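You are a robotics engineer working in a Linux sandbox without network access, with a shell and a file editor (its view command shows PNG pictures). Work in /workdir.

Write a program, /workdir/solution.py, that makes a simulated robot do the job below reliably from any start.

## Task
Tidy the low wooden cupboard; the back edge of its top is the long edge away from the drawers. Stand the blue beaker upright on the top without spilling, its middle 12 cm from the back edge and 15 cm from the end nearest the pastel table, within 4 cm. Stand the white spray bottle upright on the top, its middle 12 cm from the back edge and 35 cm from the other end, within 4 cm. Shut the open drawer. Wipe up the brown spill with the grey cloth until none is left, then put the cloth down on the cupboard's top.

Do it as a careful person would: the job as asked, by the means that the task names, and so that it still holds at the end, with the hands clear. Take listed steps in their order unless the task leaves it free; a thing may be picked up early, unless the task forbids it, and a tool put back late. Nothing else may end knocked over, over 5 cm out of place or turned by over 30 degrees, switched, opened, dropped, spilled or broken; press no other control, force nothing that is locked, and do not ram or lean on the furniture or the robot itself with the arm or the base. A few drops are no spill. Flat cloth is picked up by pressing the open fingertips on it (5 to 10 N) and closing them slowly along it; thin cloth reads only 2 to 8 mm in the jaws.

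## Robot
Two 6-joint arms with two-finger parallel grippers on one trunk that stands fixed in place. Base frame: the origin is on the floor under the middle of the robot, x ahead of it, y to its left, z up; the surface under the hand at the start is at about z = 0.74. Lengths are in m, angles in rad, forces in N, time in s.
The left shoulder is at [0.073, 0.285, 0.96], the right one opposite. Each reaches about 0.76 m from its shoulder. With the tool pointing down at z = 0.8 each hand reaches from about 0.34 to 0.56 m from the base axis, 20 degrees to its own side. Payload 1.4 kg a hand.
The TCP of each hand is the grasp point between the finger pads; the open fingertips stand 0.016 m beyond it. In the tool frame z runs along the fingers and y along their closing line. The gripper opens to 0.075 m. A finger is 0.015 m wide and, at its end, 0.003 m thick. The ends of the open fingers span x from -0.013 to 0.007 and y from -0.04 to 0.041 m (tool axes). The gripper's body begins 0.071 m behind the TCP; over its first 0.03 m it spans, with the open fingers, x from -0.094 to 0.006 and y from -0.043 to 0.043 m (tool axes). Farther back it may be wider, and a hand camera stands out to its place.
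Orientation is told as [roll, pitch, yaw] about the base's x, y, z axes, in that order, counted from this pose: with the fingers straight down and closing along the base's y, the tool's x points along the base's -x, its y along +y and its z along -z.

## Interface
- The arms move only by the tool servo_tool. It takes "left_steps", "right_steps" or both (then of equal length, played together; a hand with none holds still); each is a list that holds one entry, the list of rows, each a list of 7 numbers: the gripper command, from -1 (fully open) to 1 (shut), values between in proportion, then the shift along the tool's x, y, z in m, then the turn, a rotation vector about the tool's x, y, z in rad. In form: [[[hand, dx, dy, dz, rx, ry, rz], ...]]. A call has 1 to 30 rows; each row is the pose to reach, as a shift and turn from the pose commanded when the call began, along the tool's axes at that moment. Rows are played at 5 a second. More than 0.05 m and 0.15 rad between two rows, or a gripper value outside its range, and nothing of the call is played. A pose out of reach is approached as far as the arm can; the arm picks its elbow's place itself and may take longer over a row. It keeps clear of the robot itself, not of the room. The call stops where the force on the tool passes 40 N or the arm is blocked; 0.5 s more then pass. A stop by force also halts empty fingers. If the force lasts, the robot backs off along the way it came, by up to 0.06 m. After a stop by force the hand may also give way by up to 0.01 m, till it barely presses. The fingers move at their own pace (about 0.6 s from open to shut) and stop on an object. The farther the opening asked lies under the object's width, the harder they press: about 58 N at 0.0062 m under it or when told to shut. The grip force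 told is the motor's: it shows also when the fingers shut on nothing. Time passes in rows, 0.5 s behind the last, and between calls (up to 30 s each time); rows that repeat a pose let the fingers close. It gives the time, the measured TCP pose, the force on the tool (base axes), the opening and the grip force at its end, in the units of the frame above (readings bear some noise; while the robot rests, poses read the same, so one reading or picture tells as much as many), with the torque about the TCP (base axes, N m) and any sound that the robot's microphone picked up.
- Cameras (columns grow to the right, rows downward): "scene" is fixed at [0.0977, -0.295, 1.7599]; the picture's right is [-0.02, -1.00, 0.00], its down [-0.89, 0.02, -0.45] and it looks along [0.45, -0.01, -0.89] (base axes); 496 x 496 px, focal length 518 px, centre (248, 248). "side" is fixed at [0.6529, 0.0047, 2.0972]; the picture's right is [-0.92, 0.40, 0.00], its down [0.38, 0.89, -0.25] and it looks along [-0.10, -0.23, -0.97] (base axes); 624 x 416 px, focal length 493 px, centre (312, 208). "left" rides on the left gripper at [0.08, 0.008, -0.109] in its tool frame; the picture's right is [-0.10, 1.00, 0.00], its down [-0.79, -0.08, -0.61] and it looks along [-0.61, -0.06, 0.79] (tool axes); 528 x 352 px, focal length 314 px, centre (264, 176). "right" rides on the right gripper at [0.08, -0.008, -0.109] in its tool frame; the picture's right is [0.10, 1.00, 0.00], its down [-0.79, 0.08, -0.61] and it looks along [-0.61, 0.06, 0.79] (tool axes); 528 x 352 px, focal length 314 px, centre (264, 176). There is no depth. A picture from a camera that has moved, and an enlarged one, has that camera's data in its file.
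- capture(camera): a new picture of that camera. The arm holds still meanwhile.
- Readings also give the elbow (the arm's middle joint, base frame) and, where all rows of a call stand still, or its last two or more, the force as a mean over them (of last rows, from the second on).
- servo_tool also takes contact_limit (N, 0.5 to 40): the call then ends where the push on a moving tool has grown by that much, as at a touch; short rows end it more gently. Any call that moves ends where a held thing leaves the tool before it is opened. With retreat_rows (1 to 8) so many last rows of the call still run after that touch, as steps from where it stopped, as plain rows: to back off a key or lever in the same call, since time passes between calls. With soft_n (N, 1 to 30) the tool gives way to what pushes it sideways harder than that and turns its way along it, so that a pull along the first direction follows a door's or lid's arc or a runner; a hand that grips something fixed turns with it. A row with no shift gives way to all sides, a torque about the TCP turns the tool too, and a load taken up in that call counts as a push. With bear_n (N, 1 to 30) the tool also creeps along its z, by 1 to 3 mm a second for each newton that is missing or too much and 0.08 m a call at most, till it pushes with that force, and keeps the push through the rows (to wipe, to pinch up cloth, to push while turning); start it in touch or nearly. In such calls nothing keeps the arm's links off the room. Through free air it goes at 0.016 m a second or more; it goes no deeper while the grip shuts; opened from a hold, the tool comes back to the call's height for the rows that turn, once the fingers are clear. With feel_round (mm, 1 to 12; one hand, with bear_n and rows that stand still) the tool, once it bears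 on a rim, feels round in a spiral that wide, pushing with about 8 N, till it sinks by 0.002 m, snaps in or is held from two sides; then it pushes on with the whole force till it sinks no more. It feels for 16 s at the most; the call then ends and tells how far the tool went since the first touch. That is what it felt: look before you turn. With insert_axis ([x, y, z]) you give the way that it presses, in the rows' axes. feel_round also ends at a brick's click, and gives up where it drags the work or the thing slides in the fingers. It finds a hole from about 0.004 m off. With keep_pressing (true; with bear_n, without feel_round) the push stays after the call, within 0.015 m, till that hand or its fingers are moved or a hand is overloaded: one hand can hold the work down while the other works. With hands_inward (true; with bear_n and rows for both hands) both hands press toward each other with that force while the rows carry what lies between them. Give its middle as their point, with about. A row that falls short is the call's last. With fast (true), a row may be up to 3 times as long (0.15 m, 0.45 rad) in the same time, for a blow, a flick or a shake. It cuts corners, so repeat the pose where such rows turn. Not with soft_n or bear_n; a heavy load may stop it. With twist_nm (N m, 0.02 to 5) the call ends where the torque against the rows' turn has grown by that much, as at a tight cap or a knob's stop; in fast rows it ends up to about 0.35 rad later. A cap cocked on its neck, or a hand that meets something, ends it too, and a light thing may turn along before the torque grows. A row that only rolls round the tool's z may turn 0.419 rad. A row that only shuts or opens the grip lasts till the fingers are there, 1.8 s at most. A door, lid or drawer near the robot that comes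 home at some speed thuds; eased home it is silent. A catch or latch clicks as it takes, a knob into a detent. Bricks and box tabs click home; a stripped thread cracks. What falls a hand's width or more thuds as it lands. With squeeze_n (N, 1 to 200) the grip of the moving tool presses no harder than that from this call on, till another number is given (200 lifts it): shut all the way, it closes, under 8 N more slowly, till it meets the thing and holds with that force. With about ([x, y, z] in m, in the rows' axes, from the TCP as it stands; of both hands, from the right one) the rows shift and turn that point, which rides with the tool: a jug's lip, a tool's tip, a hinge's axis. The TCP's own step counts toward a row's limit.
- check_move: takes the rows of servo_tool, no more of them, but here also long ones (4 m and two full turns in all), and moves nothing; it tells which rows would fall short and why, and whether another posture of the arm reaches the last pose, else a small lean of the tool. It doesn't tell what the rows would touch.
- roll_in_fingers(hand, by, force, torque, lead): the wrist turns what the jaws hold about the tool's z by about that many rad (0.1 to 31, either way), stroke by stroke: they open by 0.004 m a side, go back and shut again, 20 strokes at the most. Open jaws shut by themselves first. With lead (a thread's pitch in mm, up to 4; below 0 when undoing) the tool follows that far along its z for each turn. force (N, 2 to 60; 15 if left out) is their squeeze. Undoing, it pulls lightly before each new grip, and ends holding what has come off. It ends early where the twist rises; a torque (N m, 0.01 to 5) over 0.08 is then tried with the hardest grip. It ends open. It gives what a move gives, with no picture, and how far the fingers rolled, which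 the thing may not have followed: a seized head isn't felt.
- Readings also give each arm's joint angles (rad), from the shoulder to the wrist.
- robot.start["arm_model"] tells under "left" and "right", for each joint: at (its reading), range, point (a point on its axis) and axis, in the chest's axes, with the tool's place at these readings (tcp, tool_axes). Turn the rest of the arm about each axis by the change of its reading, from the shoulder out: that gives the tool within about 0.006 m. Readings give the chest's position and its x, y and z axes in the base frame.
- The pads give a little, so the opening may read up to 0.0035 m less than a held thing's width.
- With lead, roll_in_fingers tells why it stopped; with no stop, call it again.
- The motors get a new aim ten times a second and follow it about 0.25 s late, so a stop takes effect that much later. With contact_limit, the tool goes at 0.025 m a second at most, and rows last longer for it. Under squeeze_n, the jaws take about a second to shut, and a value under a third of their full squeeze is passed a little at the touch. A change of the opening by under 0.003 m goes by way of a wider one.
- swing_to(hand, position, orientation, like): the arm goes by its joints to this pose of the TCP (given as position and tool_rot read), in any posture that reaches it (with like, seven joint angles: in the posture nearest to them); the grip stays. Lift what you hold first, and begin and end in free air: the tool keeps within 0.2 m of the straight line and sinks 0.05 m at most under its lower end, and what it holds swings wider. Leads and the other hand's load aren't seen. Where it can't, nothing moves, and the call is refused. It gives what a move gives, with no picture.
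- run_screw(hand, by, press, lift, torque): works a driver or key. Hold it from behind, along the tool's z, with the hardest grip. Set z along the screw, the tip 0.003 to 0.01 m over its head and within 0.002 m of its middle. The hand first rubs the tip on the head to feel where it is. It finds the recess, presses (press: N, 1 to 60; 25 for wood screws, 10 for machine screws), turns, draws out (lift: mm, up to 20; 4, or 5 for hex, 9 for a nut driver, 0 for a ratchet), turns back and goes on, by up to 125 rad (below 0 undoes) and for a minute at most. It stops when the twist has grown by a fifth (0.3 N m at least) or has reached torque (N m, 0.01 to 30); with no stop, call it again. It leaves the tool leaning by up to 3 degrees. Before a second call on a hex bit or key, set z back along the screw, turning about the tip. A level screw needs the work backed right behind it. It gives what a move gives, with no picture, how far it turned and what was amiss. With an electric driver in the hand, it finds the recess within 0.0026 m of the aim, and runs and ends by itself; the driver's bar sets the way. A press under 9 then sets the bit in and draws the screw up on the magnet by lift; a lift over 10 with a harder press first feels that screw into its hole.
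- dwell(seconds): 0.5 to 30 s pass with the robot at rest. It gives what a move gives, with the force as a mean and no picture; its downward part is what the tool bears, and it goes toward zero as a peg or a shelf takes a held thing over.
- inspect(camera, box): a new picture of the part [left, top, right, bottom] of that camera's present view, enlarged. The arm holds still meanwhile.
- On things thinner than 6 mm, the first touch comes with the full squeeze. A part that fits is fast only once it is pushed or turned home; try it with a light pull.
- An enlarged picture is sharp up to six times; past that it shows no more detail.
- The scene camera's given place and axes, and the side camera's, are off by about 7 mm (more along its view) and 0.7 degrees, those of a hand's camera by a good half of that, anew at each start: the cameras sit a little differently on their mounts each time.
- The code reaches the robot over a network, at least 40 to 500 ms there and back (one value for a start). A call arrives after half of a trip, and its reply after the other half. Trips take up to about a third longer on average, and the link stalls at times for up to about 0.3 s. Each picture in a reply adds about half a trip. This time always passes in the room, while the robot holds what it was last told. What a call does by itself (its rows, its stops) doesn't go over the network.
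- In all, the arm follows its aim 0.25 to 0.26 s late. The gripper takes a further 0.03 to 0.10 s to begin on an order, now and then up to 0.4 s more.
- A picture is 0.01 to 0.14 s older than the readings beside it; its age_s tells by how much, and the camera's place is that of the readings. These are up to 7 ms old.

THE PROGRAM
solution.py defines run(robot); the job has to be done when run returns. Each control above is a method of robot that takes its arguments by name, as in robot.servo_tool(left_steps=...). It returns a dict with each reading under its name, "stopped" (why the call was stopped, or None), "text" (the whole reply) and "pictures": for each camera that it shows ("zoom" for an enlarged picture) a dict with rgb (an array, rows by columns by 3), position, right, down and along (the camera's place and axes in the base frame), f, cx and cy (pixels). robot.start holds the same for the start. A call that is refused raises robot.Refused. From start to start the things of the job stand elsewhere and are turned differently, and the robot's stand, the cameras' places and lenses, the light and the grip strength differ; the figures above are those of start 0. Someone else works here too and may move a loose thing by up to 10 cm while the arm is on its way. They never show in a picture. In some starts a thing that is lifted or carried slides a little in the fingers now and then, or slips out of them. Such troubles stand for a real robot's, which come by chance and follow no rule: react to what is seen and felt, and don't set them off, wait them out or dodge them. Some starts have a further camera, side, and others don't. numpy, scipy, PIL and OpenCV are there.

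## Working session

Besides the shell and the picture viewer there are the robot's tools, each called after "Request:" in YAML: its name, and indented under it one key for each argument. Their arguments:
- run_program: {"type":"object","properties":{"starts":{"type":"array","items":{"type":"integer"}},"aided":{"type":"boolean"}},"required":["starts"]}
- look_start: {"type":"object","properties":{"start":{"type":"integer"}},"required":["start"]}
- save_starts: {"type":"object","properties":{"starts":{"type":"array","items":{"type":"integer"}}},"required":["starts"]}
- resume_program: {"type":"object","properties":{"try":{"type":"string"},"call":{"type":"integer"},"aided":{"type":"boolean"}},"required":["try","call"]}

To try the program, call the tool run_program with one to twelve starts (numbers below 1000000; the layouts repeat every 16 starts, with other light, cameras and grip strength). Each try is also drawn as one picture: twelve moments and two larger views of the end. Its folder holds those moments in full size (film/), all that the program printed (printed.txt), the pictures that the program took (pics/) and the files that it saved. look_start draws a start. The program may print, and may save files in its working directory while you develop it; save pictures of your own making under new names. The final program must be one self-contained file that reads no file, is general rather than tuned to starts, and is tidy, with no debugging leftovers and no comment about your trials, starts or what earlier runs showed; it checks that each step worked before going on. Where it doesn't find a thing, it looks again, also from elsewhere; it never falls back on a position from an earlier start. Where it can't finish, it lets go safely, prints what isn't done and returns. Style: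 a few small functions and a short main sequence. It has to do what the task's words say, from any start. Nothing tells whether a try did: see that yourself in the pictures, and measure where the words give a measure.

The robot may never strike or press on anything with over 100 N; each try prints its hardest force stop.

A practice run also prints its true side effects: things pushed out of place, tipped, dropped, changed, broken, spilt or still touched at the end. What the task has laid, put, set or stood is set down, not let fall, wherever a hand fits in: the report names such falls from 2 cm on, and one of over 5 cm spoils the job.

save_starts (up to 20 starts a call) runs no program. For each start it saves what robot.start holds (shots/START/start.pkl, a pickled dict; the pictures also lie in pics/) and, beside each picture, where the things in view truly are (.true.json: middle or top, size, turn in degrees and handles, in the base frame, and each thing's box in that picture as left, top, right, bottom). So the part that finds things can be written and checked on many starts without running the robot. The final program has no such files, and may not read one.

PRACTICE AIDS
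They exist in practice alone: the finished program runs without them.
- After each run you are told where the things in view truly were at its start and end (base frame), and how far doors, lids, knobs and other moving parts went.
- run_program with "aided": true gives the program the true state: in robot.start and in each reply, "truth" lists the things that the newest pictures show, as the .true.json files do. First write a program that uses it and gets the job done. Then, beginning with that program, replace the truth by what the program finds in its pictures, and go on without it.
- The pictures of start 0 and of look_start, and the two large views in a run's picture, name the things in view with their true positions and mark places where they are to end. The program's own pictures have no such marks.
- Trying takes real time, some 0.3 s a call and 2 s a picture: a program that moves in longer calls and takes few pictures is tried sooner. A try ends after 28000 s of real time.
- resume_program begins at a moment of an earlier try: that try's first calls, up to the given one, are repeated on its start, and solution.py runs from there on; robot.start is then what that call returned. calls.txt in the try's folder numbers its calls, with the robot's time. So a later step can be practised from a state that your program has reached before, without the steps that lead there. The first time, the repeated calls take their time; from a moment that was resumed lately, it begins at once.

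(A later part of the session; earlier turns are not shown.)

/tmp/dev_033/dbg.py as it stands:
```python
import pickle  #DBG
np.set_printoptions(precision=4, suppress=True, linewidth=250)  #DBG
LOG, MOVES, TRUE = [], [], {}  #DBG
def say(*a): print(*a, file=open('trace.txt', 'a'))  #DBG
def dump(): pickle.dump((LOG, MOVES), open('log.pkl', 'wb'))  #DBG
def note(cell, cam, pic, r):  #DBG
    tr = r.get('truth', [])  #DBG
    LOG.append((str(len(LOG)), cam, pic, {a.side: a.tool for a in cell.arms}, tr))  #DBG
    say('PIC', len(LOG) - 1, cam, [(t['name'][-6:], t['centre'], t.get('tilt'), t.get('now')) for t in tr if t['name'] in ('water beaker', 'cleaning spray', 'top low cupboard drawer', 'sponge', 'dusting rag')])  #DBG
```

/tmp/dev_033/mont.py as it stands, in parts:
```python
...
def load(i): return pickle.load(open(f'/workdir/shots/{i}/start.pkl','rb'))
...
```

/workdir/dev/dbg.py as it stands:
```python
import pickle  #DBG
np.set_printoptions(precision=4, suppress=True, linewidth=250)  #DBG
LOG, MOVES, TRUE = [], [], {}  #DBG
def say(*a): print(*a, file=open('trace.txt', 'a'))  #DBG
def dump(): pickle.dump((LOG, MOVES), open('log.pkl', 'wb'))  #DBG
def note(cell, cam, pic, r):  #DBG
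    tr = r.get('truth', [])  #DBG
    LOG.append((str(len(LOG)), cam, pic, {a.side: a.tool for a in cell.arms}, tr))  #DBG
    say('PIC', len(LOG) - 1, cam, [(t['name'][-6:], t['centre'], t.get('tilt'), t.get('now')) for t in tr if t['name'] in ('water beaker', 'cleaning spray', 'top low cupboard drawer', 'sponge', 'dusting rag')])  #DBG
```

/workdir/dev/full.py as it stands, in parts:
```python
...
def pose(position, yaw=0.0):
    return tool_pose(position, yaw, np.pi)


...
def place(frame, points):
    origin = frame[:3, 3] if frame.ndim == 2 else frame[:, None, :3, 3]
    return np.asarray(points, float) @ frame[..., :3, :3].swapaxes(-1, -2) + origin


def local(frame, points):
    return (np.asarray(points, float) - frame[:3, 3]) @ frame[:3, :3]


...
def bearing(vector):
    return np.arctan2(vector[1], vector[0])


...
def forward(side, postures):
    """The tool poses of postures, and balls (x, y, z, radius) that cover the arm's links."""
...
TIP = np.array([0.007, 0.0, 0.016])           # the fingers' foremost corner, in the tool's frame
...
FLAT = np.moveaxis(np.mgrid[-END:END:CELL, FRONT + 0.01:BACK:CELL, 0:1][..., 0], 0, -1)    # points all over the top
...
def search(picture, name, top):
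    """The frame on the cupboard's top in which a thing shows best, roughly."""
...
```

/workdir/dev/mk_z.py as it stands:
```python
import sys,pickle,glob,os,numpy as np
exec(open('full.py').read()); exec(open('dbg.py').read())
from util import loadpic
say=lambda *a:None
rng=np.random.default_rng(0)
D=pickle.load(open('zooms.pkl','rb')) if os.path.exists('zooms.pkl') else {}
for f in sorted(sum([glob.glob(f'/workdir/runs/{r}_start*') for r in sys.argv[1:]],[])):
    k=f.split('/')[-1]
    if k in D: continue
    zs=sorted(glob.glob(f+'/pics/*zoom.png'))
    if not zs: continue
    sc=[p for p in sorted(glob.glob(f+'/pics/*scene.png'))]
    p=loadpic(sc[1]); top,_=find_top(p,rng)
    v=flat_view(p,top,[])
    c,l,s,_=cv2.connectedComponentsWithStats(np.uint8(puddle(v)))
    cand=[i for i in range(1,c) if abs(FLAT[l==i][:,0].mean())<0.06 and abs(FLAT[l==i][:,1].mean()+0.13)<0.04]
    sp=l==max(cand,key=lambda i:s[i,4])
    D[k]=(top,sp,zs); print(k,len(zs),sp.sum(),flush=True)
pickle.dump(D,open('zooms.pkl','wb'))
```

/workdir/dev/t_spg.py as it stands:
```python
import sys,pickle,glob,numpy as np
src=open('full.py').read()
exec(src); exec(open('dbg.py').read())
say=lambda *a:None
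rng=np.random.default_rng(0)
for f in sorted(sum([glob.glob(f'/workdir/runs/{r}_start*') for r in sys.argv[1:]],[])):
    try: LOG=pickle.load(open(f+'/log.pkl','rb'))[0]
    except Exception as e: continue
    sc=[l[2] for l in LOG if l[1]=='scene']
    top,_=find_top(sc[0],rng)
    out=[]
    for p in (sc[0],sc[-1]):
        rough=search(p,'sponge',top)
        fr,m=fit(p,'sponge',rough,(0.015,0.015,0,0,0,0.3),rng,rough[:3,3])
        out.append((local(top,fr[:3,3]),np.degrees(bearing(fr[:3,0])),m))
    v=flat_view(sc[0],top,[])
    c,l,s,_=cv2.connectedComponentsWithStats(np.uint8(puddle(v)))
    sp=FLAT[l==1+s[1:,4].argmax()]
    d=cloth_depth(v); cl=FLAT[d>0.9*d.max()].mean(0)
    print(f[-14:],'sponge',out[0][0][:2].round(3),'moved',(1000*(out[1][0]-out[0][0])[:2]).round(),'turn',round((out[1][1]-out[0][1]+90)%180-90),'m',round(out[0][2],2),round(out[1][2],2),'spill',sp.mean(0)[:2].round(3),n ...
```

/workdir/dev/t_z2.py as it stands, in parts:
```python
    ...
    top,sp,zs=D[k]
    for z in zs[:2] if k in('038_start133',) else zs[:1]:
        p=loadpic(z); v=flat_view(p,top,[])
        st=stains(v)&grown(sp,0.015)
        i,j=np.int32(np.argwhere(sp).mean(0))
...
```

```bash
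cd /workdir/dev; export OMP_NUM_THREADS=1; python mk_z.py 041 >/dev/null; sed -i "s/zs\[:2\] if k in('038_start133',) else zs\[:1\]/zs/; s/grown(sp,0.015)/grown(sp,0.03)/" t_z2.py; python t_z2.py 041; for f in ../runs/041_*; do echo "$f $(grep -c '^STEP' $f/trace.txt) $(grep '^stains\|^OFF\|TROUBLE\|left the tool' $f/trace.txt | cut -c1-40 | tr -s ' ' | tr '\n' ';')"; done; python t_spg.py 041 | cut -c1-75
```

```text
../runs/041_start135 6 OFF beaker [-0.1078 0.0692 -0. ];OFF beaker [ 0.0049 -0.0056 -0. ];OFF bottle [-0.1901 0.0217 0. ];OFF bottle [ 0.0029 -0.0077 0. ];stains 0 ;OFF beaker [ 0.0032 -0.0044 0. ];OFF bottle [ 0.003 -0.0078 0. ];
../runs/041_start138 6 OFF beaker [-0.2938 0.0775 0. ];OFF beaker [-0.0035 0.0062 0. ];OFF bottle [-0.1285 0.0459 -0. ];OFF bottle [ 0.0156 -0.0069 0. ];stains 0 ;OFF beaker [-0.0035 0.0061 -0. ];OFF bottle [ 0.0155 -0.0068 0. ];
../runs/041_start143 6 OFF beaker [-0.2432 0.0638 0. ];OFF beaker [-0.0134 -0.0012 0. ];OFF bottle [-0.1702 0.0167 0. ];OFF bottle [-0.0071 -0.0068 -0. ];stains 0 ;OFF beaker [-0.0135 -0.0011 0. ];OFF bottle [-0.0072 -0.0068 -0. ];
../runs/041_start144 6 OFF beaker [-0.1135 0.0261 -0. ];OFF beaker [-0. -0.0083 -0. ];OFF bottle [-0.2132 -0.021 0. ];OFF bottle [-0.0019 -0.0222 -0. ];stains 0 ;OFF beaker [ 0.0001 -0.0081 -0. ];OFF bottle [-0.0019 -0.0222 -0. ];
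../runs/041_start148 6 OFF beaker [-0.1741 0.0332 -0. ];OFF beaker [-0.007 -0.0072 0. ];OFF bottle [-0.142 0.0103 0. ];OFF bottle [ 0.0038 -0.0093 0. ];stains 0 ;OFF beaker [-0.0071 -0.0074 0. ];OFF bottle [ 0.0037 -0.0092 0. ];
../runs/041_start149 6 OFF beaker [-0.1971 -0.0306 -0. ];OFF beaker [ 0.0087 -0.0051 -0. ];OFF bottle [-0.1115 0.0745 0. ];OFF bottle [-0.0018 -0.0033 0. ];stains 9 [ 0.033 -0.1275 0. ]; r 29 t 430.6 [0.5988, -0.4331, 0.758;stains 0 ;OFF beaker [ 0.0087 -0.0052 -0. ];OFF bottle [-0.0018 -0.0033 0. ];
../runs/041_start150 6 OFF beaker [-0.2503 0.0756 0. ];OFF beaker [-0.0168 -0. 0. ];OFF bottle [-0.1889 0.0144 0. ];OFF bottle [-0.0095 0.008 0. ];stains 9 [ 0.033 -0.1005 0. ];stains 0 ;OFF beaker [-0.0166 -0. -0. ];OFF bottle [-0.0095 0.0079 0. ];
../runs/041_start153 6 OFF beaker [-0.1517 0.0202 0. ];OFF beaker [ 0.0029 -0.0004 -0. ];OFF bottle [-0.2885 0.0084 -0. ];OFF bottle [-0.012 0.0001 0. ]; l 29 t 316.4 [0.2581, 0.5858, 0.7627;stains 0 ;OFF beaker [ 0.003 -0.0005 0. ];OFF bottle [-0.0119 0.0002 0. ];
../runs/041_start155 6 OFF beaker [-0.1497 -0.0714 0. ];OFF beaker [-0.0062 0.0014 0. ];OFF bottle [-0.2039 -0.0339 0. ];OFF bottle [-0.0025 -0.0137 -0. ];stains 0 ;OFF beaker [-0.0062 0.0017 0. ];OFF bottle [-0.0024 -0.0137 -0. ];
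../runs/041_start158 6 OFF beaker [-0.1581 0.0076 0. ];OFF beaker [-0.0004 -0.01 -0. ];OFF bottle [-0.2875 -0.0159 -0. ];OFF bottle [-0.0007 -0.0002 0. ];stains 0 ;OFF beaker [-0.0002 -0.0101 -0. ];OFF bottle [-0.0007 -0.0003 -0. ];
s/041_start135 sponge [ 0.2   -0.064] moved [-0.  0.] turn 0 m 0.53 0.53 sp
s/041_start138 sponge [ 0.153 -0.036] moved [0. 0.] turn 0 m 0.48 0.49 spil
s/041_start143 sponge [0.201 0.027] moved [4. 0.] turn 0 m 0.31 0.31 spill 
s/041_start144 sponge [ 0.124 -0.025] moved [0. 0.] turn 0 m 0.41 0.41 spil
s/041_start148 sponge [ 0.285 -0.039] moved [-1. 34.] turn 1 m 0.25 0.26 sp
s/041_start149 sponge [0.3   0.003] moved [ 0. -0.] turn -1 m 0.2 0.21 spil
s/041_start150 sponge [ 0.117 -0.037] moved [-0.  0.] turn 0 m 0.36 0.37 sp
s/041_start153 sponge [ 0.153 -0.026] moved [ 0. -0.] turn 0 m 0.43 0.43 sp
s/041_start155 sponge [ 0.288 -0.03 ] moved [ 0. -0.] turn 0 m 0.36 0.36 sp
s/041_start158 sponge [ 0.236 -0.033] moved [13.  0.] turn 0 m 0.08 0.07 sp
```

View /workdir/dev/v.png

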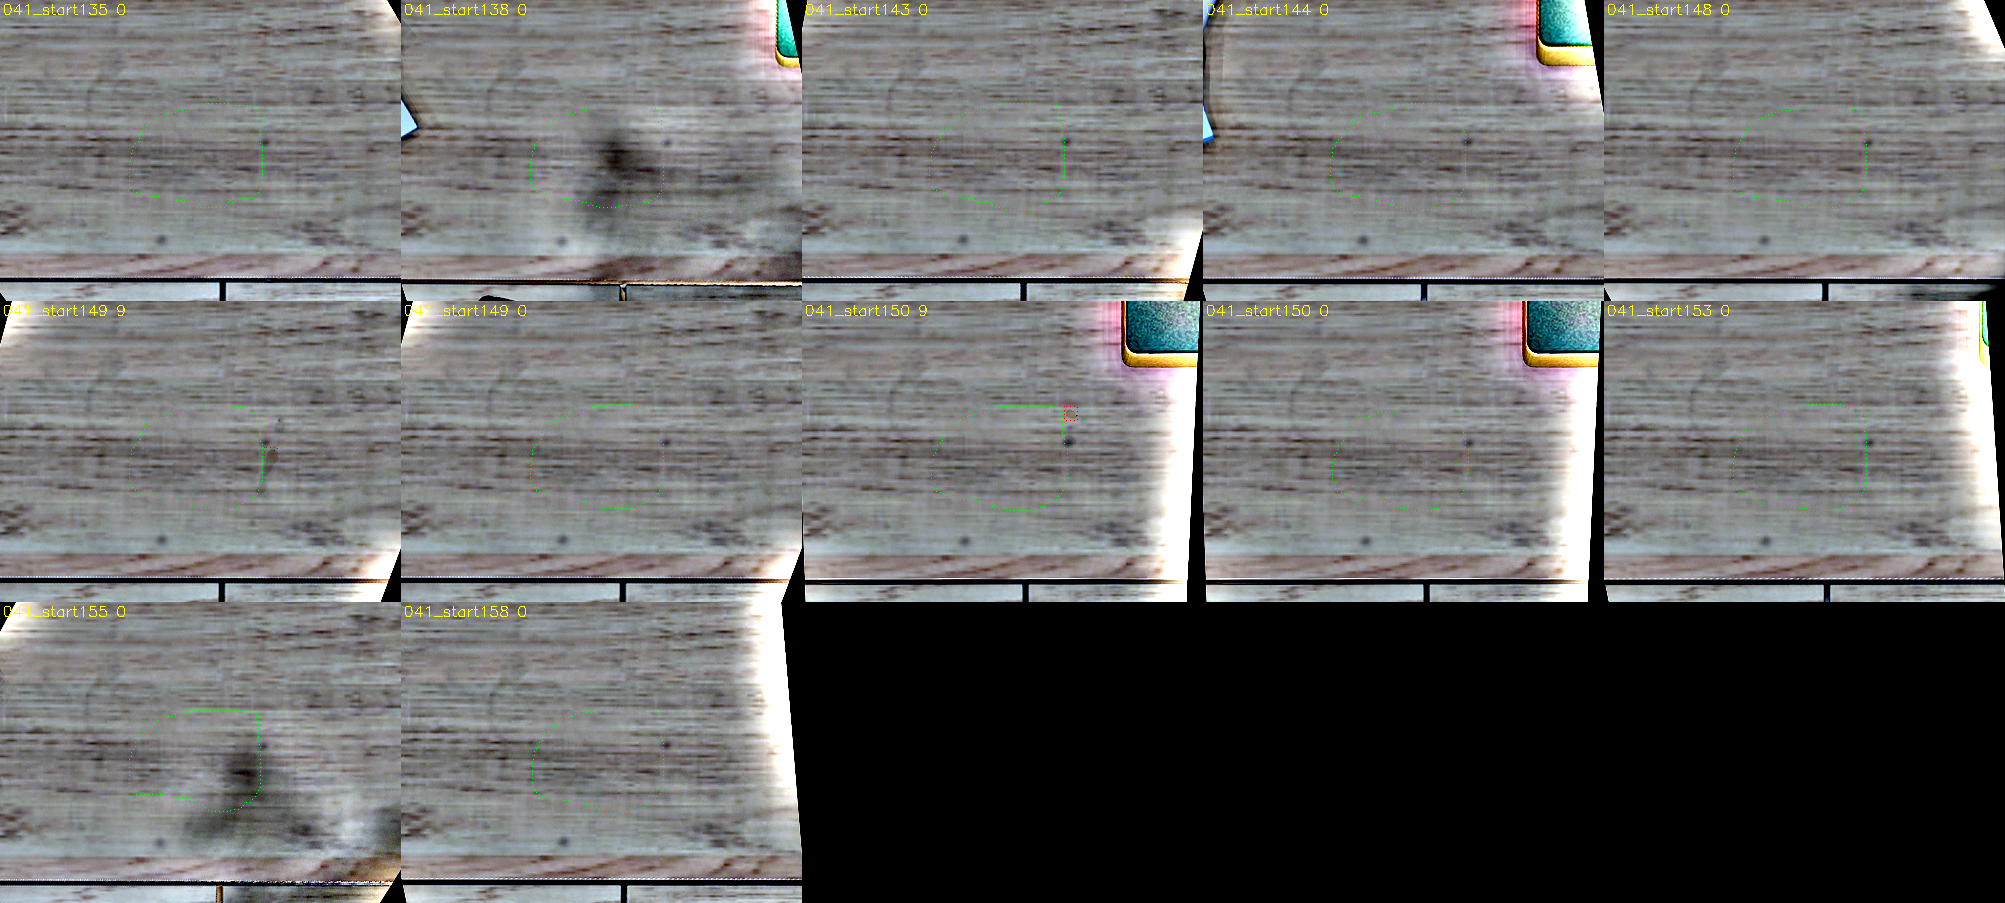

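```bash
cd /workdir/dev; export OMP_NUM_THREADS=1; cat > t_w.py <<'E'
import sys,pickle,glob,re,numpy as np
exec(open('full.py').read()); exec(open('dbg.py').read())
D=pickle.load(open('zooms.pkl','rb'))
for k,(top,sp,zs) in D.items():
    if k[:3] not in sys.argv[1:]: continue
    M=pickle.load(open(f'/workdir/runs/{k}/log.pkl','rb'))[1]
    i0=[i for i,m in enumerate(M) if len(m[2])==29 and forward(m[0],m[4])[0][0,2,3]<0.79 and forward(m[0],m[4])[0][0,2,3]>0.73][0]
    pts=[];aims=[];F=[];tl=[]
    for m in M[i0+3:]:
        T=forward(m[0],m[4])[0][0]; p=local(top,place(T,TIP))
        if p[0]<-0.2 and pts: break
        if m[6][2]>3 and p[2]<0.03: pts.append(p); aims.append(local(top,place(forward(m[0],m[3])[0][0],TIP))); F.append(m[6][2]); tl.append(local(pose([0,0,0],bearing(top[:3,0])),T[:3,2]))
    pts=np.array(pts); S=FLAT[sp]; tl=np.array(tl)
    L=open(f'/workdir/runs/{k}/trace.txt').read()
    off=sum(np.array([float(x) for x in re.search(r'\[(.*?)\]',l)[1].split()]) for l in L.split('\n') if l.startswith('sight'))
    print(k[1:].ljust(12),'yaw',round(np.degrees(bearing(top[:3,0]))),'beyond L,F',(1000*(S.min(0)-pts.min(0)))[:2].round(),'R,B',(1000*(pts.max(0)-S.max(0)))[:2].round(),'offset',(1000*off@top[:3,:3]).round(),'F',np.mean(F).round(1),'z',round(1000*pts[:,2].mean()),'tilt',tl.mean(0)[:2].round(2),len(pts),len(zs))
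E
python t_w.py 032 033 041 | sort -k3,3n
```

```text
32_start21   yaw -180 beyond L,F [54. 32.] R,B [-25.  13.] offset [-31. -10. -21.] F 8.9 z 7 tilt [-0.01 -0.01] 23 1
32_start31   yaw -180 beyond L,F [26. 27.] R,B [10. 21.] offset [13. -4.  4.] F 7.8 z 2 tilt [-0.08  0.03] 23 1
32_start36   yaw -180 beyond L,F [42. 19.] R,B [-4. 28.] offset [-16.  -2.   2.] F 7.2 z 8 tilt [-0.07  0.04] 23 1
33_start52   yaw -180 beyond L,F [26. 46.] R,B [25. -7.] offset [-9. -1.  2.] F 8.1 z 4 tilt [-0.   -0.01] 22 1
41_start148  yaw -180 beyond L,F [85. 18.] R,B [-8. 20.] offset [-1. -5.  3.] F 9.5 z 2 tilt [-0.07  0.02] 36 1
41_start158  yaw -180 beyond L,F [31.  2.] R,B [-110.   33.] offset [-10.  13.  -8.] F 4.4 z 13 tilt [-0.07  0.03] 5 1
32_start29   yaw -179 beyond L,F [31. 10.] R,B [ 7. 36.] offset [-8. 11.  3.] F 7.8 z 7 tilt [-0.07  0.03] 23 1
33_start47   yaw -179 beyond L,F [25. 10.] R,B [ 9. 37.] offset [-3. 13. -3.] F 9.6 z 2 tilt [-0.   -0.01] 23 1
32_start28   yaw -136 beyond L,F [16. 38.] R,B [29. 12.] offset [ 10. -16.  -2.] F 7.0 z 2 tilt [-0.1  0.1] 23 1
33_start50   yaw -136 beyond L,F [30. 34.] R,B [18.  7.] offset [ -5. -12.   2.] F 5.4 z 3 tilt [-0.22  0.11] 24 1
32_start26   yaw -135 beyond L,F [ 9. 16.] R,B [33. 33.] offset [12.  5. 21.] F 6.6 z 7 tilt [-0.07  0.1 ] 23 1
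33_start112  yaw -135 beyond L,F [-3. 26.] R,B [42. 17.] offset [ 20. -10.  23.] F 6.8 z 6 tilt [-0.09  0.06] 23 1
33_start60   yaw -135 beyond L,F [34. 32.] R,B [ 5. 15.] offset [ -9. -12. -13.] F 7.8 z 4 tilt [-0.12  0.1 ] 23 1
41_start138  yaw -135 beyond L,F [27. 42.] R,B [ 8. -6.] offset [ -8. -26.  17.] F 5.4 z 9 tilt [-0.1   0.12] 24 1
41_start155  yaw -135 beyond L,F [26.  4.] R,B [10. 31.] offset [-6. 10.  2.] F 6.1 z 2 tilt [-0.12  0.13] 21 1
32_start19   yaw -134 beyond L,F [33. -6.] R,B [ 9. 54.] offset [ -6.  25. -12.] F 5.4 z 0 tilt [-0.27  0.15] 23 1
32_start24   yaw -134 beyond L,F [15. 17.] R,B [27. 29.] offset [ 7.  1. 14.] F 7.5 z 2 tilt [-0.16  0.14] 23 1
33_start67   yaw -134 beyond L,F [31. 19.] R,B [12. 28.] offset [ -3.   1. -20.] F 5.2 z 2 tilt [-0.23  0.13] 22 1
41_start144  yaw -134 beyond L,F [-6. 45.] R,B [41. -7.] offset [ 22. -28.  12.] F 5.8 z 3 tilt [-0.11  0.08] 21 1
33_start56   yaw -133 beyond L,F [12. 36.] R,B [28.  9.] offset [  3. -16.  12.] F 5.2 z 3 tilt [-0.13  0.12] 23 1
33_start39   yaw -46 beyond L,F [15. 36.] R,B [34.  8.] offset [  8. -11. -15.] F 9.9 z 6 tilt [0.06 0.09] 24 1
41_start153  yaw -46 beyond L,F [24. 15.] R,B [14. 18.] offset [-7.  1.  4.] F 6.1 z 7 tilt [0.1  0.13] 35 1
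32_start17   yaw -45 beyond L,F [51. 30.] R,B [ 4. 15.] offset [-23.  -3.  15.] F 10.1 z 5 tilt [0.08 0.11] 24 1
32_start23   yaw -45 beyond L,F [11.  1.] R,B [42. 41.] offset [16. 12. -4.] F 6.7 z 5 tilt [0.11 0.16] 23 1
33_start41   yaw -45 beyond L,F [ 4. 17.] R,B [40. 29.] offset [15.  4.  6.] F 5.2 z 9 tilt [0.09 0.14] 24 1
33_start81   yaw -45 beyond L,F [18. 54.] R,B [ 28. -12.] offset [  2. -33.  15.] F 8.6 z 7 tilt [0.11 0.12] 24 1
41_start135  yaw -45 beyond L,F [20. 12.] R,B [19. 25.] offset [-4.  5. -9.] F 6.5 z 5 tilt [0.1  0.13] 36 1
33_start70   yaw 179 beyond L,F [ 3. 15.] R,B [34. 27.] offset [15.  8.  2.] F 7.9 z 6 tilt [-0.06  0.02] 23 1
41_start143  yaw 179 beyond L,F [15. 14.] R,B [21. 21.] offset [ 3.  5. -1.] F 8.6 z 8 tilt [-0.05  0.01] 36 1
41_start149  yaw 179 beyond L,F [57.  6.] R,B [-13.  35.] offset [-29.  10. -20.] F 7.4 z 7 tilt [-0.08  0.03] 32 2
32_start30   yaw 180 beyond L,F [21. 26.] R,B [18. 16.] offset [ 2. -8. -6.] F 7.9 z 9 tilt [-0.01  0.01] 23 1
32_start6    yaw 180 beyond L,F [50. 14.] R,B [-8. 29.] offset [ 5.  1. 15.] F 7.0 z 4 tilt [-0.13  0.06] 24 1
33_start93   yaw 180 beyond L,F [22.  2.] R,B [16. 40.] offset [-1. 15. -6.] F 7.8 z 3 tilt [0.   0.01] 23 1
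41_start150  yaw 180 beyond L,F [118.  56.] R,B [ 0. 15.] offset [14. -5.  9.] F 8.5 z 1 tilt [-0.1   0.02] 40 2
```

```bash
cd /workdir/dev; for r in 041_start158 041_start150; do sed -n '/plan wipe/,/zoom/p' ../runs/$r/trace.txt | cut -c1-175 | head -48 | awk 'NR<3 || NR>11' | sed 's/gap [0-9.]* //; s/lag.*\]  //'; done
```

```text
plan wipe left -1.2817 [ 0.0007 -1.6345 -0.0074  0.3562  0.0013  0.3576]
plan wipe right 0.0146 [ 0.0075  2.7203  0.0058  0.3238 -0.0188  0.0577]
    r 2 t 271.6 [0.5893, -0.4267, 0.7581] err [3. 0. 9.] F [3.3, -1.2, 3.7] q [-0.24  1.17  0.9   0.74  0.    0.  ]  
    r 1 t 272.4 [0.5893, -0.4272, 0.7578] err [ 3. -0. 12.] F [3.1, -0.2, 5.5] q [-0.24  1.17  0.9   0.74  0.   -0.  ]  
    r 3 t 273.6 [0.5889, -0.4269, 0.7573] err [ 2.  0. 12.] F [-3.9, 1.9, 8.1] q [-0.24  1.17  0.9   0.74  0.   -0.  ]  
    r 29 t 283.1 [0.5909, -0.4285, 0.7584] err [ 4. -1.  1.] F [-5.3, 1.7, 4.9] q [-0.24  1.17  0.89  0.74  0.   -0.  ]  
    r 1 t 283.9 [0.5911, -0.4282, 0.7586] err [ 4. -1.  1.] F [0.0, -0.5, 2.5] q [-0.24  1.17  0.89  0.74  0.   -0.  ]  
    r 13 t 287.1 [0.4074, -0.3339, 0.8012] err [10. -1. -5.] F [3.3, -0.7, -0.6] q [-0.12  0.6   1.78  0.72 -0.01  0.17]  
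    r 1 t 287.9 [0.4085, -0.3342, 0.7939] err [11. -1.  3.] F [-2.7, -0.4, 3.1] q [-0.12  0.6   1.8   0.67 -0.01  0.17]  
    r 1 t 288.7 [0.395, -0.332, 0.7837] err [-2.  1. -8.] F [4.9, 0.0, -1.8] q [-0.12  0.6   1.86  0.64 -0.01  0.18]  
    r 1 t 289.5 [0.3967, -0.3318, 0.7884] err [-1.  1. -3.] F [0.8, 0.1, -2.5] q [-0.11  0.59  1.86  0.65 -0.01  0.19]  
    r 2 t 290.5 [0.401, -0.333, 0.7831] err [4. 0. 7.] F [-0.7, 0.8, 2.4] q [-0.12  0.59  1.87  0.61 -0.01  0.19]  
    r 1 t 291.2 [0.4012, -0.3322, 0.7759] err [4. 1. 8.] F [-0.5, -0.3, 2.2] q [-0.11  0.61  1.87  0.59 -0.01  0.19]  
    r 1 t 292.0 [0.4026, -0.3337, 0.771] err [ 5. -0. 11.] F [-3.3, 0.0, 4.0] q [-0.12  0.63  1.87  0.57 -0.01  0.19]  
    r 1 t 292.8 [0.4031, -0.3336, 0.7692] err [ 6. -0. 13.] F [-1.2, 0.4, 5.5] q [-0.12  0.63  1.87  0.56 -0.01  0.19]  
    r 7 t 294.8 [0.2827, -0.3316, 0.7692] err [ 1.  2. -0.] F [4.8, 0.6, 0.4] q [-0.16  0.32  2.4   0.37 -0.01  0.14]  
    r 2 t 295.8 [0.2838, -0.3612, 0.7695] err [ 2. -3.  0.] F [-1.6, 1.5, 2.5] q [-0.26  0.32  2.39  0.36 -0.02  0.04]  
    r 7 t 297.8 [0.4039, -0.3608, 0.7692] err [ 6. -4. -0.] F [-3.4, -0.2, 3.3] q [-0.18  0.63  1.87  0.55 -0.01  0.12]  
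    r 2 t 298.8 [0.3976, -0.3852, 0.7684] err [-0. -4. -1.] F [-3.2, 2.8, 4.8] q [-0.25  0.65  1.85  0.58 -0.02  0.06]  
    r 7 t 300.8 [0.2842, -0.382, 0.7687] err [ 2.  0. -0.] F [0.6, 0.7, 2.6] q [-0.34  0.35  2.35  0.38 -0.   -0.04]  
    r 3 t 301.9 [0.2838, -0.411, 0.7707] err [ 1. -5.  2.] F [-2.5, 2.8, 1.1] q [-0.43  0.37  2.31  0.39 -0.01 -0.12]  
    r 7 t 304.0 [0.403, -0.4099, 0.7689] err [ 5. -5. -0.] F [-1.1, -0.6, 2.8] q [-0.31  0.67  1.8   0.58 -0.   -0.  ]  
    r 2 t 305.1 [0.3982, -0.4333, 0.7682] err [ 0. -4. -1.] F [-2.5, 3.2, 4.3] q [-0.37  0.7   1.76  0.62 -0.01 -0.06]  
    r 7 t 307.1 [0.2841, -0.4338, 0.7681] err [ 1. -4. -1.] F [4.9, -0.1, 1.3] q [-0.51  0.42  2.26  0.42  0.01 -0.2 ]  
    r 6 t 308.9 [0.2843, -0.3327, 0.7688] err [ 2.  1. -0.] F [3.0, -2.5, 1.0] q [-0.17  0.32  2.4   0.36 -0.01  0.14]  
    r 3 t 310.1 [0.3216, -0.3347, 0.7702] err [11. -1.  1.] F [-0.9, -1.6, 0.4] q [-0.15  0.38  2.29  0.37 -0.01  0.16]  
    r 3 t 311.2 [0.3018, -0.3327, 0.7683] err [ 2.  0. -1.] F [4.0, -0.3, 2.1] q [-0.15  0.37  2.33  0.38 -0.01  0.16]  
    r 6 t 313.0 [0.3141, -0.4364, 0.7704] err [ 3. -7.  1.] F [-3.7, 3.0, 2.4] q [-0.47  0.47  2.15  0.44 -0.   -0.16]  
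    r 2 t 314.0 [0.3458, -0.435, 0.7697] err [ 5. -5.  1.] F [-0.9, 0.4, 2.4] q [-0.43  0.54  2.03  0.49  0.02 -0.13]  
    r 6 t 315.8 [0.3424, -0.3314, 0.7662] err [ 3.  2. -3.] F [3.6, -1.2, 1.0] q [-0.14  0.48  2.15  0.45  0.    0.17]  
    r 3 t 317.0 [0.3812, -0.3353, 0.7693] err [13. -2.  0.] F [-3.5, -0.2, 2.0] q [-0.13  0.55  2.02  0.47 -0.01  0.18]  
    r 3 t 318.2 [0.3518, -0.3301, 0.7663] err [-4.  1. -3.] F [5.0, -0.4, -0.6] q [-0.12  0.53  2.08  0.51 -0.01  0.18]  
    r 6 t 320.0 [0.3701, -0.4357, 0.767] err [ 1. -6. -2.] F [-3.5, 2.0, 2.2] q [-0.39  0.62  1.91  0.54 -0.01 -0.09]  
    r 2 t 321.0 [0.4049, -0.4319, 0.7674] err [ 7. -3. -2.] F [-6.3, 1.6, 1.4] q [-0.36  0.7   1.76  0.59  0.01 -0.06]  
    r 6 t 322.8 [0.4002, -0.3302, 0.7648] err [ 3.  3. -4.] F [1.9, -1.9, 0.8] q [-0.11  0.65  1.87  0.57 -0.    0.19]  
    r 14 t 326.1 [0.5815, -0.425, 0.8117] err [-5.  2.  4.] F [-12.7, 3.4, -1.7] q [-0.24  1.06  0.89  0.86 -0.01  0.02]  
    r 4 t 327.6 [0.5858, -0.4267, 0.7799] err [-1.  0. 11.] F [-1.3, 1.0, 2.3] q [-0.24  1.11  0.93  0.76 -0.01  0.02]  
    r 1 t 328.4 [0.5853, -0.426, 0.7694] err [-1.  1.  0.] F [-13.3, 3.8, 2.0] q [-0.24  1.14  0.91  0.77  0.    0.  ]  
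    r 1 t 329.3 [0.5859, -0.4266, 0.7699] err [ 1. -1.  1.] F [7.6, -0.9, -0.1] q [-0.24  1.14  0.91  0.76  0.01  0.  ]  
plan wipe left -1.2817 [ 0.      3.5792 -0.0128  0.3556  0.0017  0.3573]
plan wipe right 0.0149 [ 0.0036  2.4362 -0.0125  0.2614  0.0124  0.1236]
    r 2 t 287.6 [0.5708, -0.4275, 0.7641] err [2. 3. 2.] F [3.3, 0.0, 2.4] q [-0.25  1.15  0.9   0.83 -0.    0.02]  
    r 2 t 288.7 [0.5711, -0.4278, 0.7625] err [ 2.  3. 12.] F [-2.4, 1.2, 5.5] q [-0.25  1.16  0.9   0.82 -0.    0.02]  
    r 3 t 290.0 [0.5705, -0.428, 0.7603] err [ 1.  3. 13.] F [-10.7, 2.3, 9.2] q [-0.24  1.16  0.9   0.82 -0.02  0.02]  
    r 29 t 313.9 [0.5705, -0.4283, 0.7624] err [1. 2. 2.] F [10.8, -3.1, 3.5] q [-0.24  1.16  0.89  0.83 -0.01  0.02]  
    r 1 t 314.8 [0.5703, -0.4284, 0.7621] err [1. 2. 2.] F [5.3, -2.0, 3.5] q [-0.25  1.16  0.89  0.83 -0.01  0.02]  
    r 14 t 318.4 [0.3744, -0.3321, 0.8031] err [ 1.  2. -7.] F [6.7, -0.7, -3.0] q [-0.12  0.44  2.01  0.58 -0.02  0.17]  
    r 1 t 319.2 [0.3775, -0.3322, 0.796] err [4. 2. 1.] F [-0.6, 0.4, 3.8] q [-0.12  0.45  2.03  0.53 -0.02  0.17]  
    r 2 t 320.3 [0.3763, -0.3316, 0.7841] err [3. 3. 1.] F [-0.1, -0.7, 1.9] q [-0.11  0.48  2.05  0.5  -0.02  0.17]  
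    r 2 t 321.4 [0.3764, -0.3315, 0.7718] err [3. 3. 0.] F [-0.1, -0.3, 1.1] q [-0.11  0.52  2.06  0.45 -0.02  0.17]  
    r 2 t 322.4 [0.3771, -0.3311, 0.7605] err [3. 3. 4.] F [-2.1, -1.1, 5.4] q [-0.11  0.55  2.06  0.41 -0.02  0.17]  
    r 1 t 323.3 [0.377, -0.3312, 0.7587] err [ 3.  3. 10.] F [-2.1, -0.4, 9.3] q [-0.11  0.55  2.06  0.4  -0.02  0.17]  
    r 7 t 325.1 [0.2946, -0.3307, 0.7597] err [38.  3.  1.] F [5.8, 0.4, 6.4] q [-0.15  0.3   2.49  0.19 -0.01  0.14]  
    r 2 t 326.0 [0.2945, -0.3307, 0.7596] err [76.  6.  1.] F [4.1, -0.3, 7.4] q [-0.15  0.3   2.49  0.19 -0.01  0.14]  
    r 3 t 327.2 [0.2984, -0.3423, 0.7573] err [42. 15. -1.] F [-3.0, 4.0, 7.8] q [-0.2   0.4   2.34  0.34  0.01  0.09]  
    r 3 t 328.5 [0.2849, -0.3562, 0.7584] err [70. 17. -0.] F [5.1, 2.3, 8.1] q [-0.27  0.32  2.46  0.23  0.03  0.02]  
    r 10 t 331.2 [0.4377, -0.3536, 0.7588] err [64.  5.  0.] F [-6.1, -0.2, 7.2] q [-0.15  0.73  1.75  0.54 -0.02  0.14] 
    r 5 t 332.8 [0.3829, -0.3545, 0.7588] err [74.  8.  0.] F [6.3, -0.3, 6.9] q [-0.18  0.56  2.05  0.38 -0.02  0.12]  
    r 5 t 334.5 [0.4173, -0.3725, 0.7573] err [44. 10. -1.] F [-6.3, 2.5, 6.6] q [-0.2   0.74  1.73  0.62 -0.02  0.09]  
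    r 3 t 335.7 [0.3985, -0.3794, 0.7584] err [69. 13. -0.] F [6.7, 0.8, 6.9] q [-0.24  0.63  1.93  0.45  0.    0.05]  
    r 4 t 337.2 [0.3334, -0.3718, 0.7592] err [77. 10.  0.] F [6.2, -0.3, 6.2] q [-0.26  0.43  2.27  0.28  0.    0.03]  
    r 4 t 338.4 [0.3001, -0.3722, 0.7592] err [121.  19.   1.] F [6.0, -0.3, 8.4] q [-0.3   0.33  2.44  0.2   0.01 -0.01] lag [ 316.  225. -369.   16.    7.  311.] 
    r 5 t 340.1 [0.3164, -0.3756, 0.7566] err [60. 30. -2.] F [-6.6, 1.5, 10.6] q [-0.28  0.54  2.14  0.5  -0.    0.  ]  
    r 4 t 341.6 [0.2985, -0.4026, 0.7578] err [103.  33.  -1.] F [5.2, 3.5, 9.3] q [-0.42  0.42  2.3   0.33  0.06 -0.13] 
    r 11 t 344.4 [0.4723, -0.3928, 0.7582] err [99. 13. -1.] F [-9.7, -0.1, 7.1] q [-0.22  0.86  1.48  0.67 -0.02  0.07] 
    r 7 t 346.5 [0.3895, -0.3987, 0.7588] err [116.  21.   0.] F [5.4, -0.5, 6.3] q [-0.3   0.59  1.99  0.39  0.02 -0.01] lag [ 204.  203. -423.   96.   21.  201.] 
    r 6 t 348.3 [0.4457, -0.4125, 0.7574] err [73. 18. -1.] F [-6.3, 0.3, 7.5] q [-0.27  0.88  1.47  0.76 -0.03  0.01]  
    r 5 t 350.0 [0.41, -0.4257, 0.759] err [110.  22.   0.] F [7.6, -0.2, 5.5] q [-0.35  0.69  1.82  0.49  0.02 -0.06]  
    r 3 t 351.3 [0.3703, -0.413, 0.759] err [114.  17.   0.] F [6.1, -1.3, 5.8] q [-0.35  0.55  2.06  0.36  0.01 -0.06]  
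    r 6 t 352.7 [0.3133, -0.4092, 0.7595] err [172.  37.   1.] F [6.8, -0.2, 9.9] q [-0.42  0.37  2.37  0.18  0.05 -0.12] lag [ 568.  221. -377.  -17.    7.  571.] 
    r 6 t 354.6 [0.3544, -0.3884, 0.7564] err [98. 41. -2.] F [-6.3, -0.2, 10.7] q [-0.27  0.65  1.93  0.6  -0.05  0.02] 
    r 6 t 356.6 [0.3182, -0.4223, 0.7583] err [161.  48.  -0.] F [6.9, 2.3, 10.8] q [-0.46  0.44  2.26  0.28  0.08 -0.16] lag [ 525.  199. -362.   63.   42.  529.] 
    r 9 t 359.0 [0.3739, -0.2986, 0.7568] err [117.  35.  -2.] F [-4.9, -4.2, 11.4] q [-0.01  0.6   2.    0.51 -0.05  0.28] lag [ 178.  339. -607.  282.  -46.  172.
    r 7 t 361.1 [0.3111, -0.3193, 0.7592] err [172.  49.   0.] F [5.1, 2.2, 9.1] q [-0.12  0.31  2.48  0.14  0.01  0.18] 
    r 8 t 363.3 [0.3833, -0.298, 0.756] err [97. 36. -3.] F [-5.9, -1.1, 11.8] q [-0.    0.7   1.85  0.65 -0.06  0.28]  
    r 6 t 365.2 [0.3489, -0.3185, 0.7584] err [160.  51.  -0.] F [4.8, 1.8, 10.2] q [-0.1   0.44  2.26  0.26  0.01  0.2 ] lag [ 379.  344. -553.   91.   22.  383.] 
    r 7 t 367.2 [0.3962, -0.3772, 0.7566] err [111.  53.  -2.] F [-7.6, 3.1, 11.5] q [-0.23  0.72  1.78  0.63  0.    0.05] lag [ 283.  295. -557.  349.   19.  279.]
    r 7 t 369.3 [0.3339, -0.4336, 0.7583] err [160.  49.  -0.] F [5.2, 2.7, 12.9] q [-0.47  0.49  2.18  0.31  0.07 -0.17] lag [ 489.  194. -368.   72.   38.  490.] 
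```

```bash
cd /workdir/dev; sed -n '/plan wipe/,/zoom/p' ../runs/041_start150/trace.txt | sed -n '22,30p' | cut -c1-40,150-700; echo; cat ../runs/0{32,33,35,36,41}_*/trace.txt | grep '^    [lr]' | sed 's/.*lag \[[^]]*\] *//' | sed 's/[0-9][0-9.]*/N/g' | cut -c1-260 | sort | uniq -c | sort -rn | head -20
```

```text
    r 1 t 323.3 [0.377, -0.3312, 0.7587]  42.  16.   4.]   
    r 7 t 325.1 [0.2946, -0.3307, 0.75970.  -47.   20.   42.]   
    r 2 t 326.0 [0.2945, -0.3307, 0.759666.   -6.   16.   94.]   
    r 3 t 327.2 [0.2984, -0.3423, 0.757337.  116.   46.  101.]   
    r 3 t 328.5 [0.2849, -0.3562, 0.75848.   41.   48.  165.]   
    r 10 t 331.2 [0.4377, -0.3536, 0.758-311.  193.   -1.   43.]   
    r 5 t 332.8 [0.3829, -0.3545, 0.758808.   58.   13.   86.]   
    r 5 t 334.5 [0.4173, -0.3725, 0.757315.  213.   26.   71.]   
    r 3 t 335.7 [0.3985, -0.3794, 0.75848.   84.   30.   96.]   

   4867 
    148 ['stops so far: N']
     40 ['heard: click']
      6 ['the right forearm leant on something, up to N N']
      5 stopped in row N (right hand): the held thing left the tool; the commanded pose is now the measured one ['stopped in row N (right hand): the held thing left the tool; the commanded pose is now the measured one']
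      5 stopped in row N (right hand): the arm was blocked (hand on something outside); the commanded pose is now the measured one ['stops so far: N', 'stopped in row N (right hand): the arm was blocked (hand on something outside); the commanded pose is now the measur
      3 ['heard: click', 'stops so far: N']
      2 stopped in row N (left hand): the held thing left the tool; the commanded pose is now the measured one ['stopped in row N (left hand): the held thing left the tool; the commanded pose is now the measured one']
      1 ['the right forearm leant on something, up to N N', 'heard: click']
```

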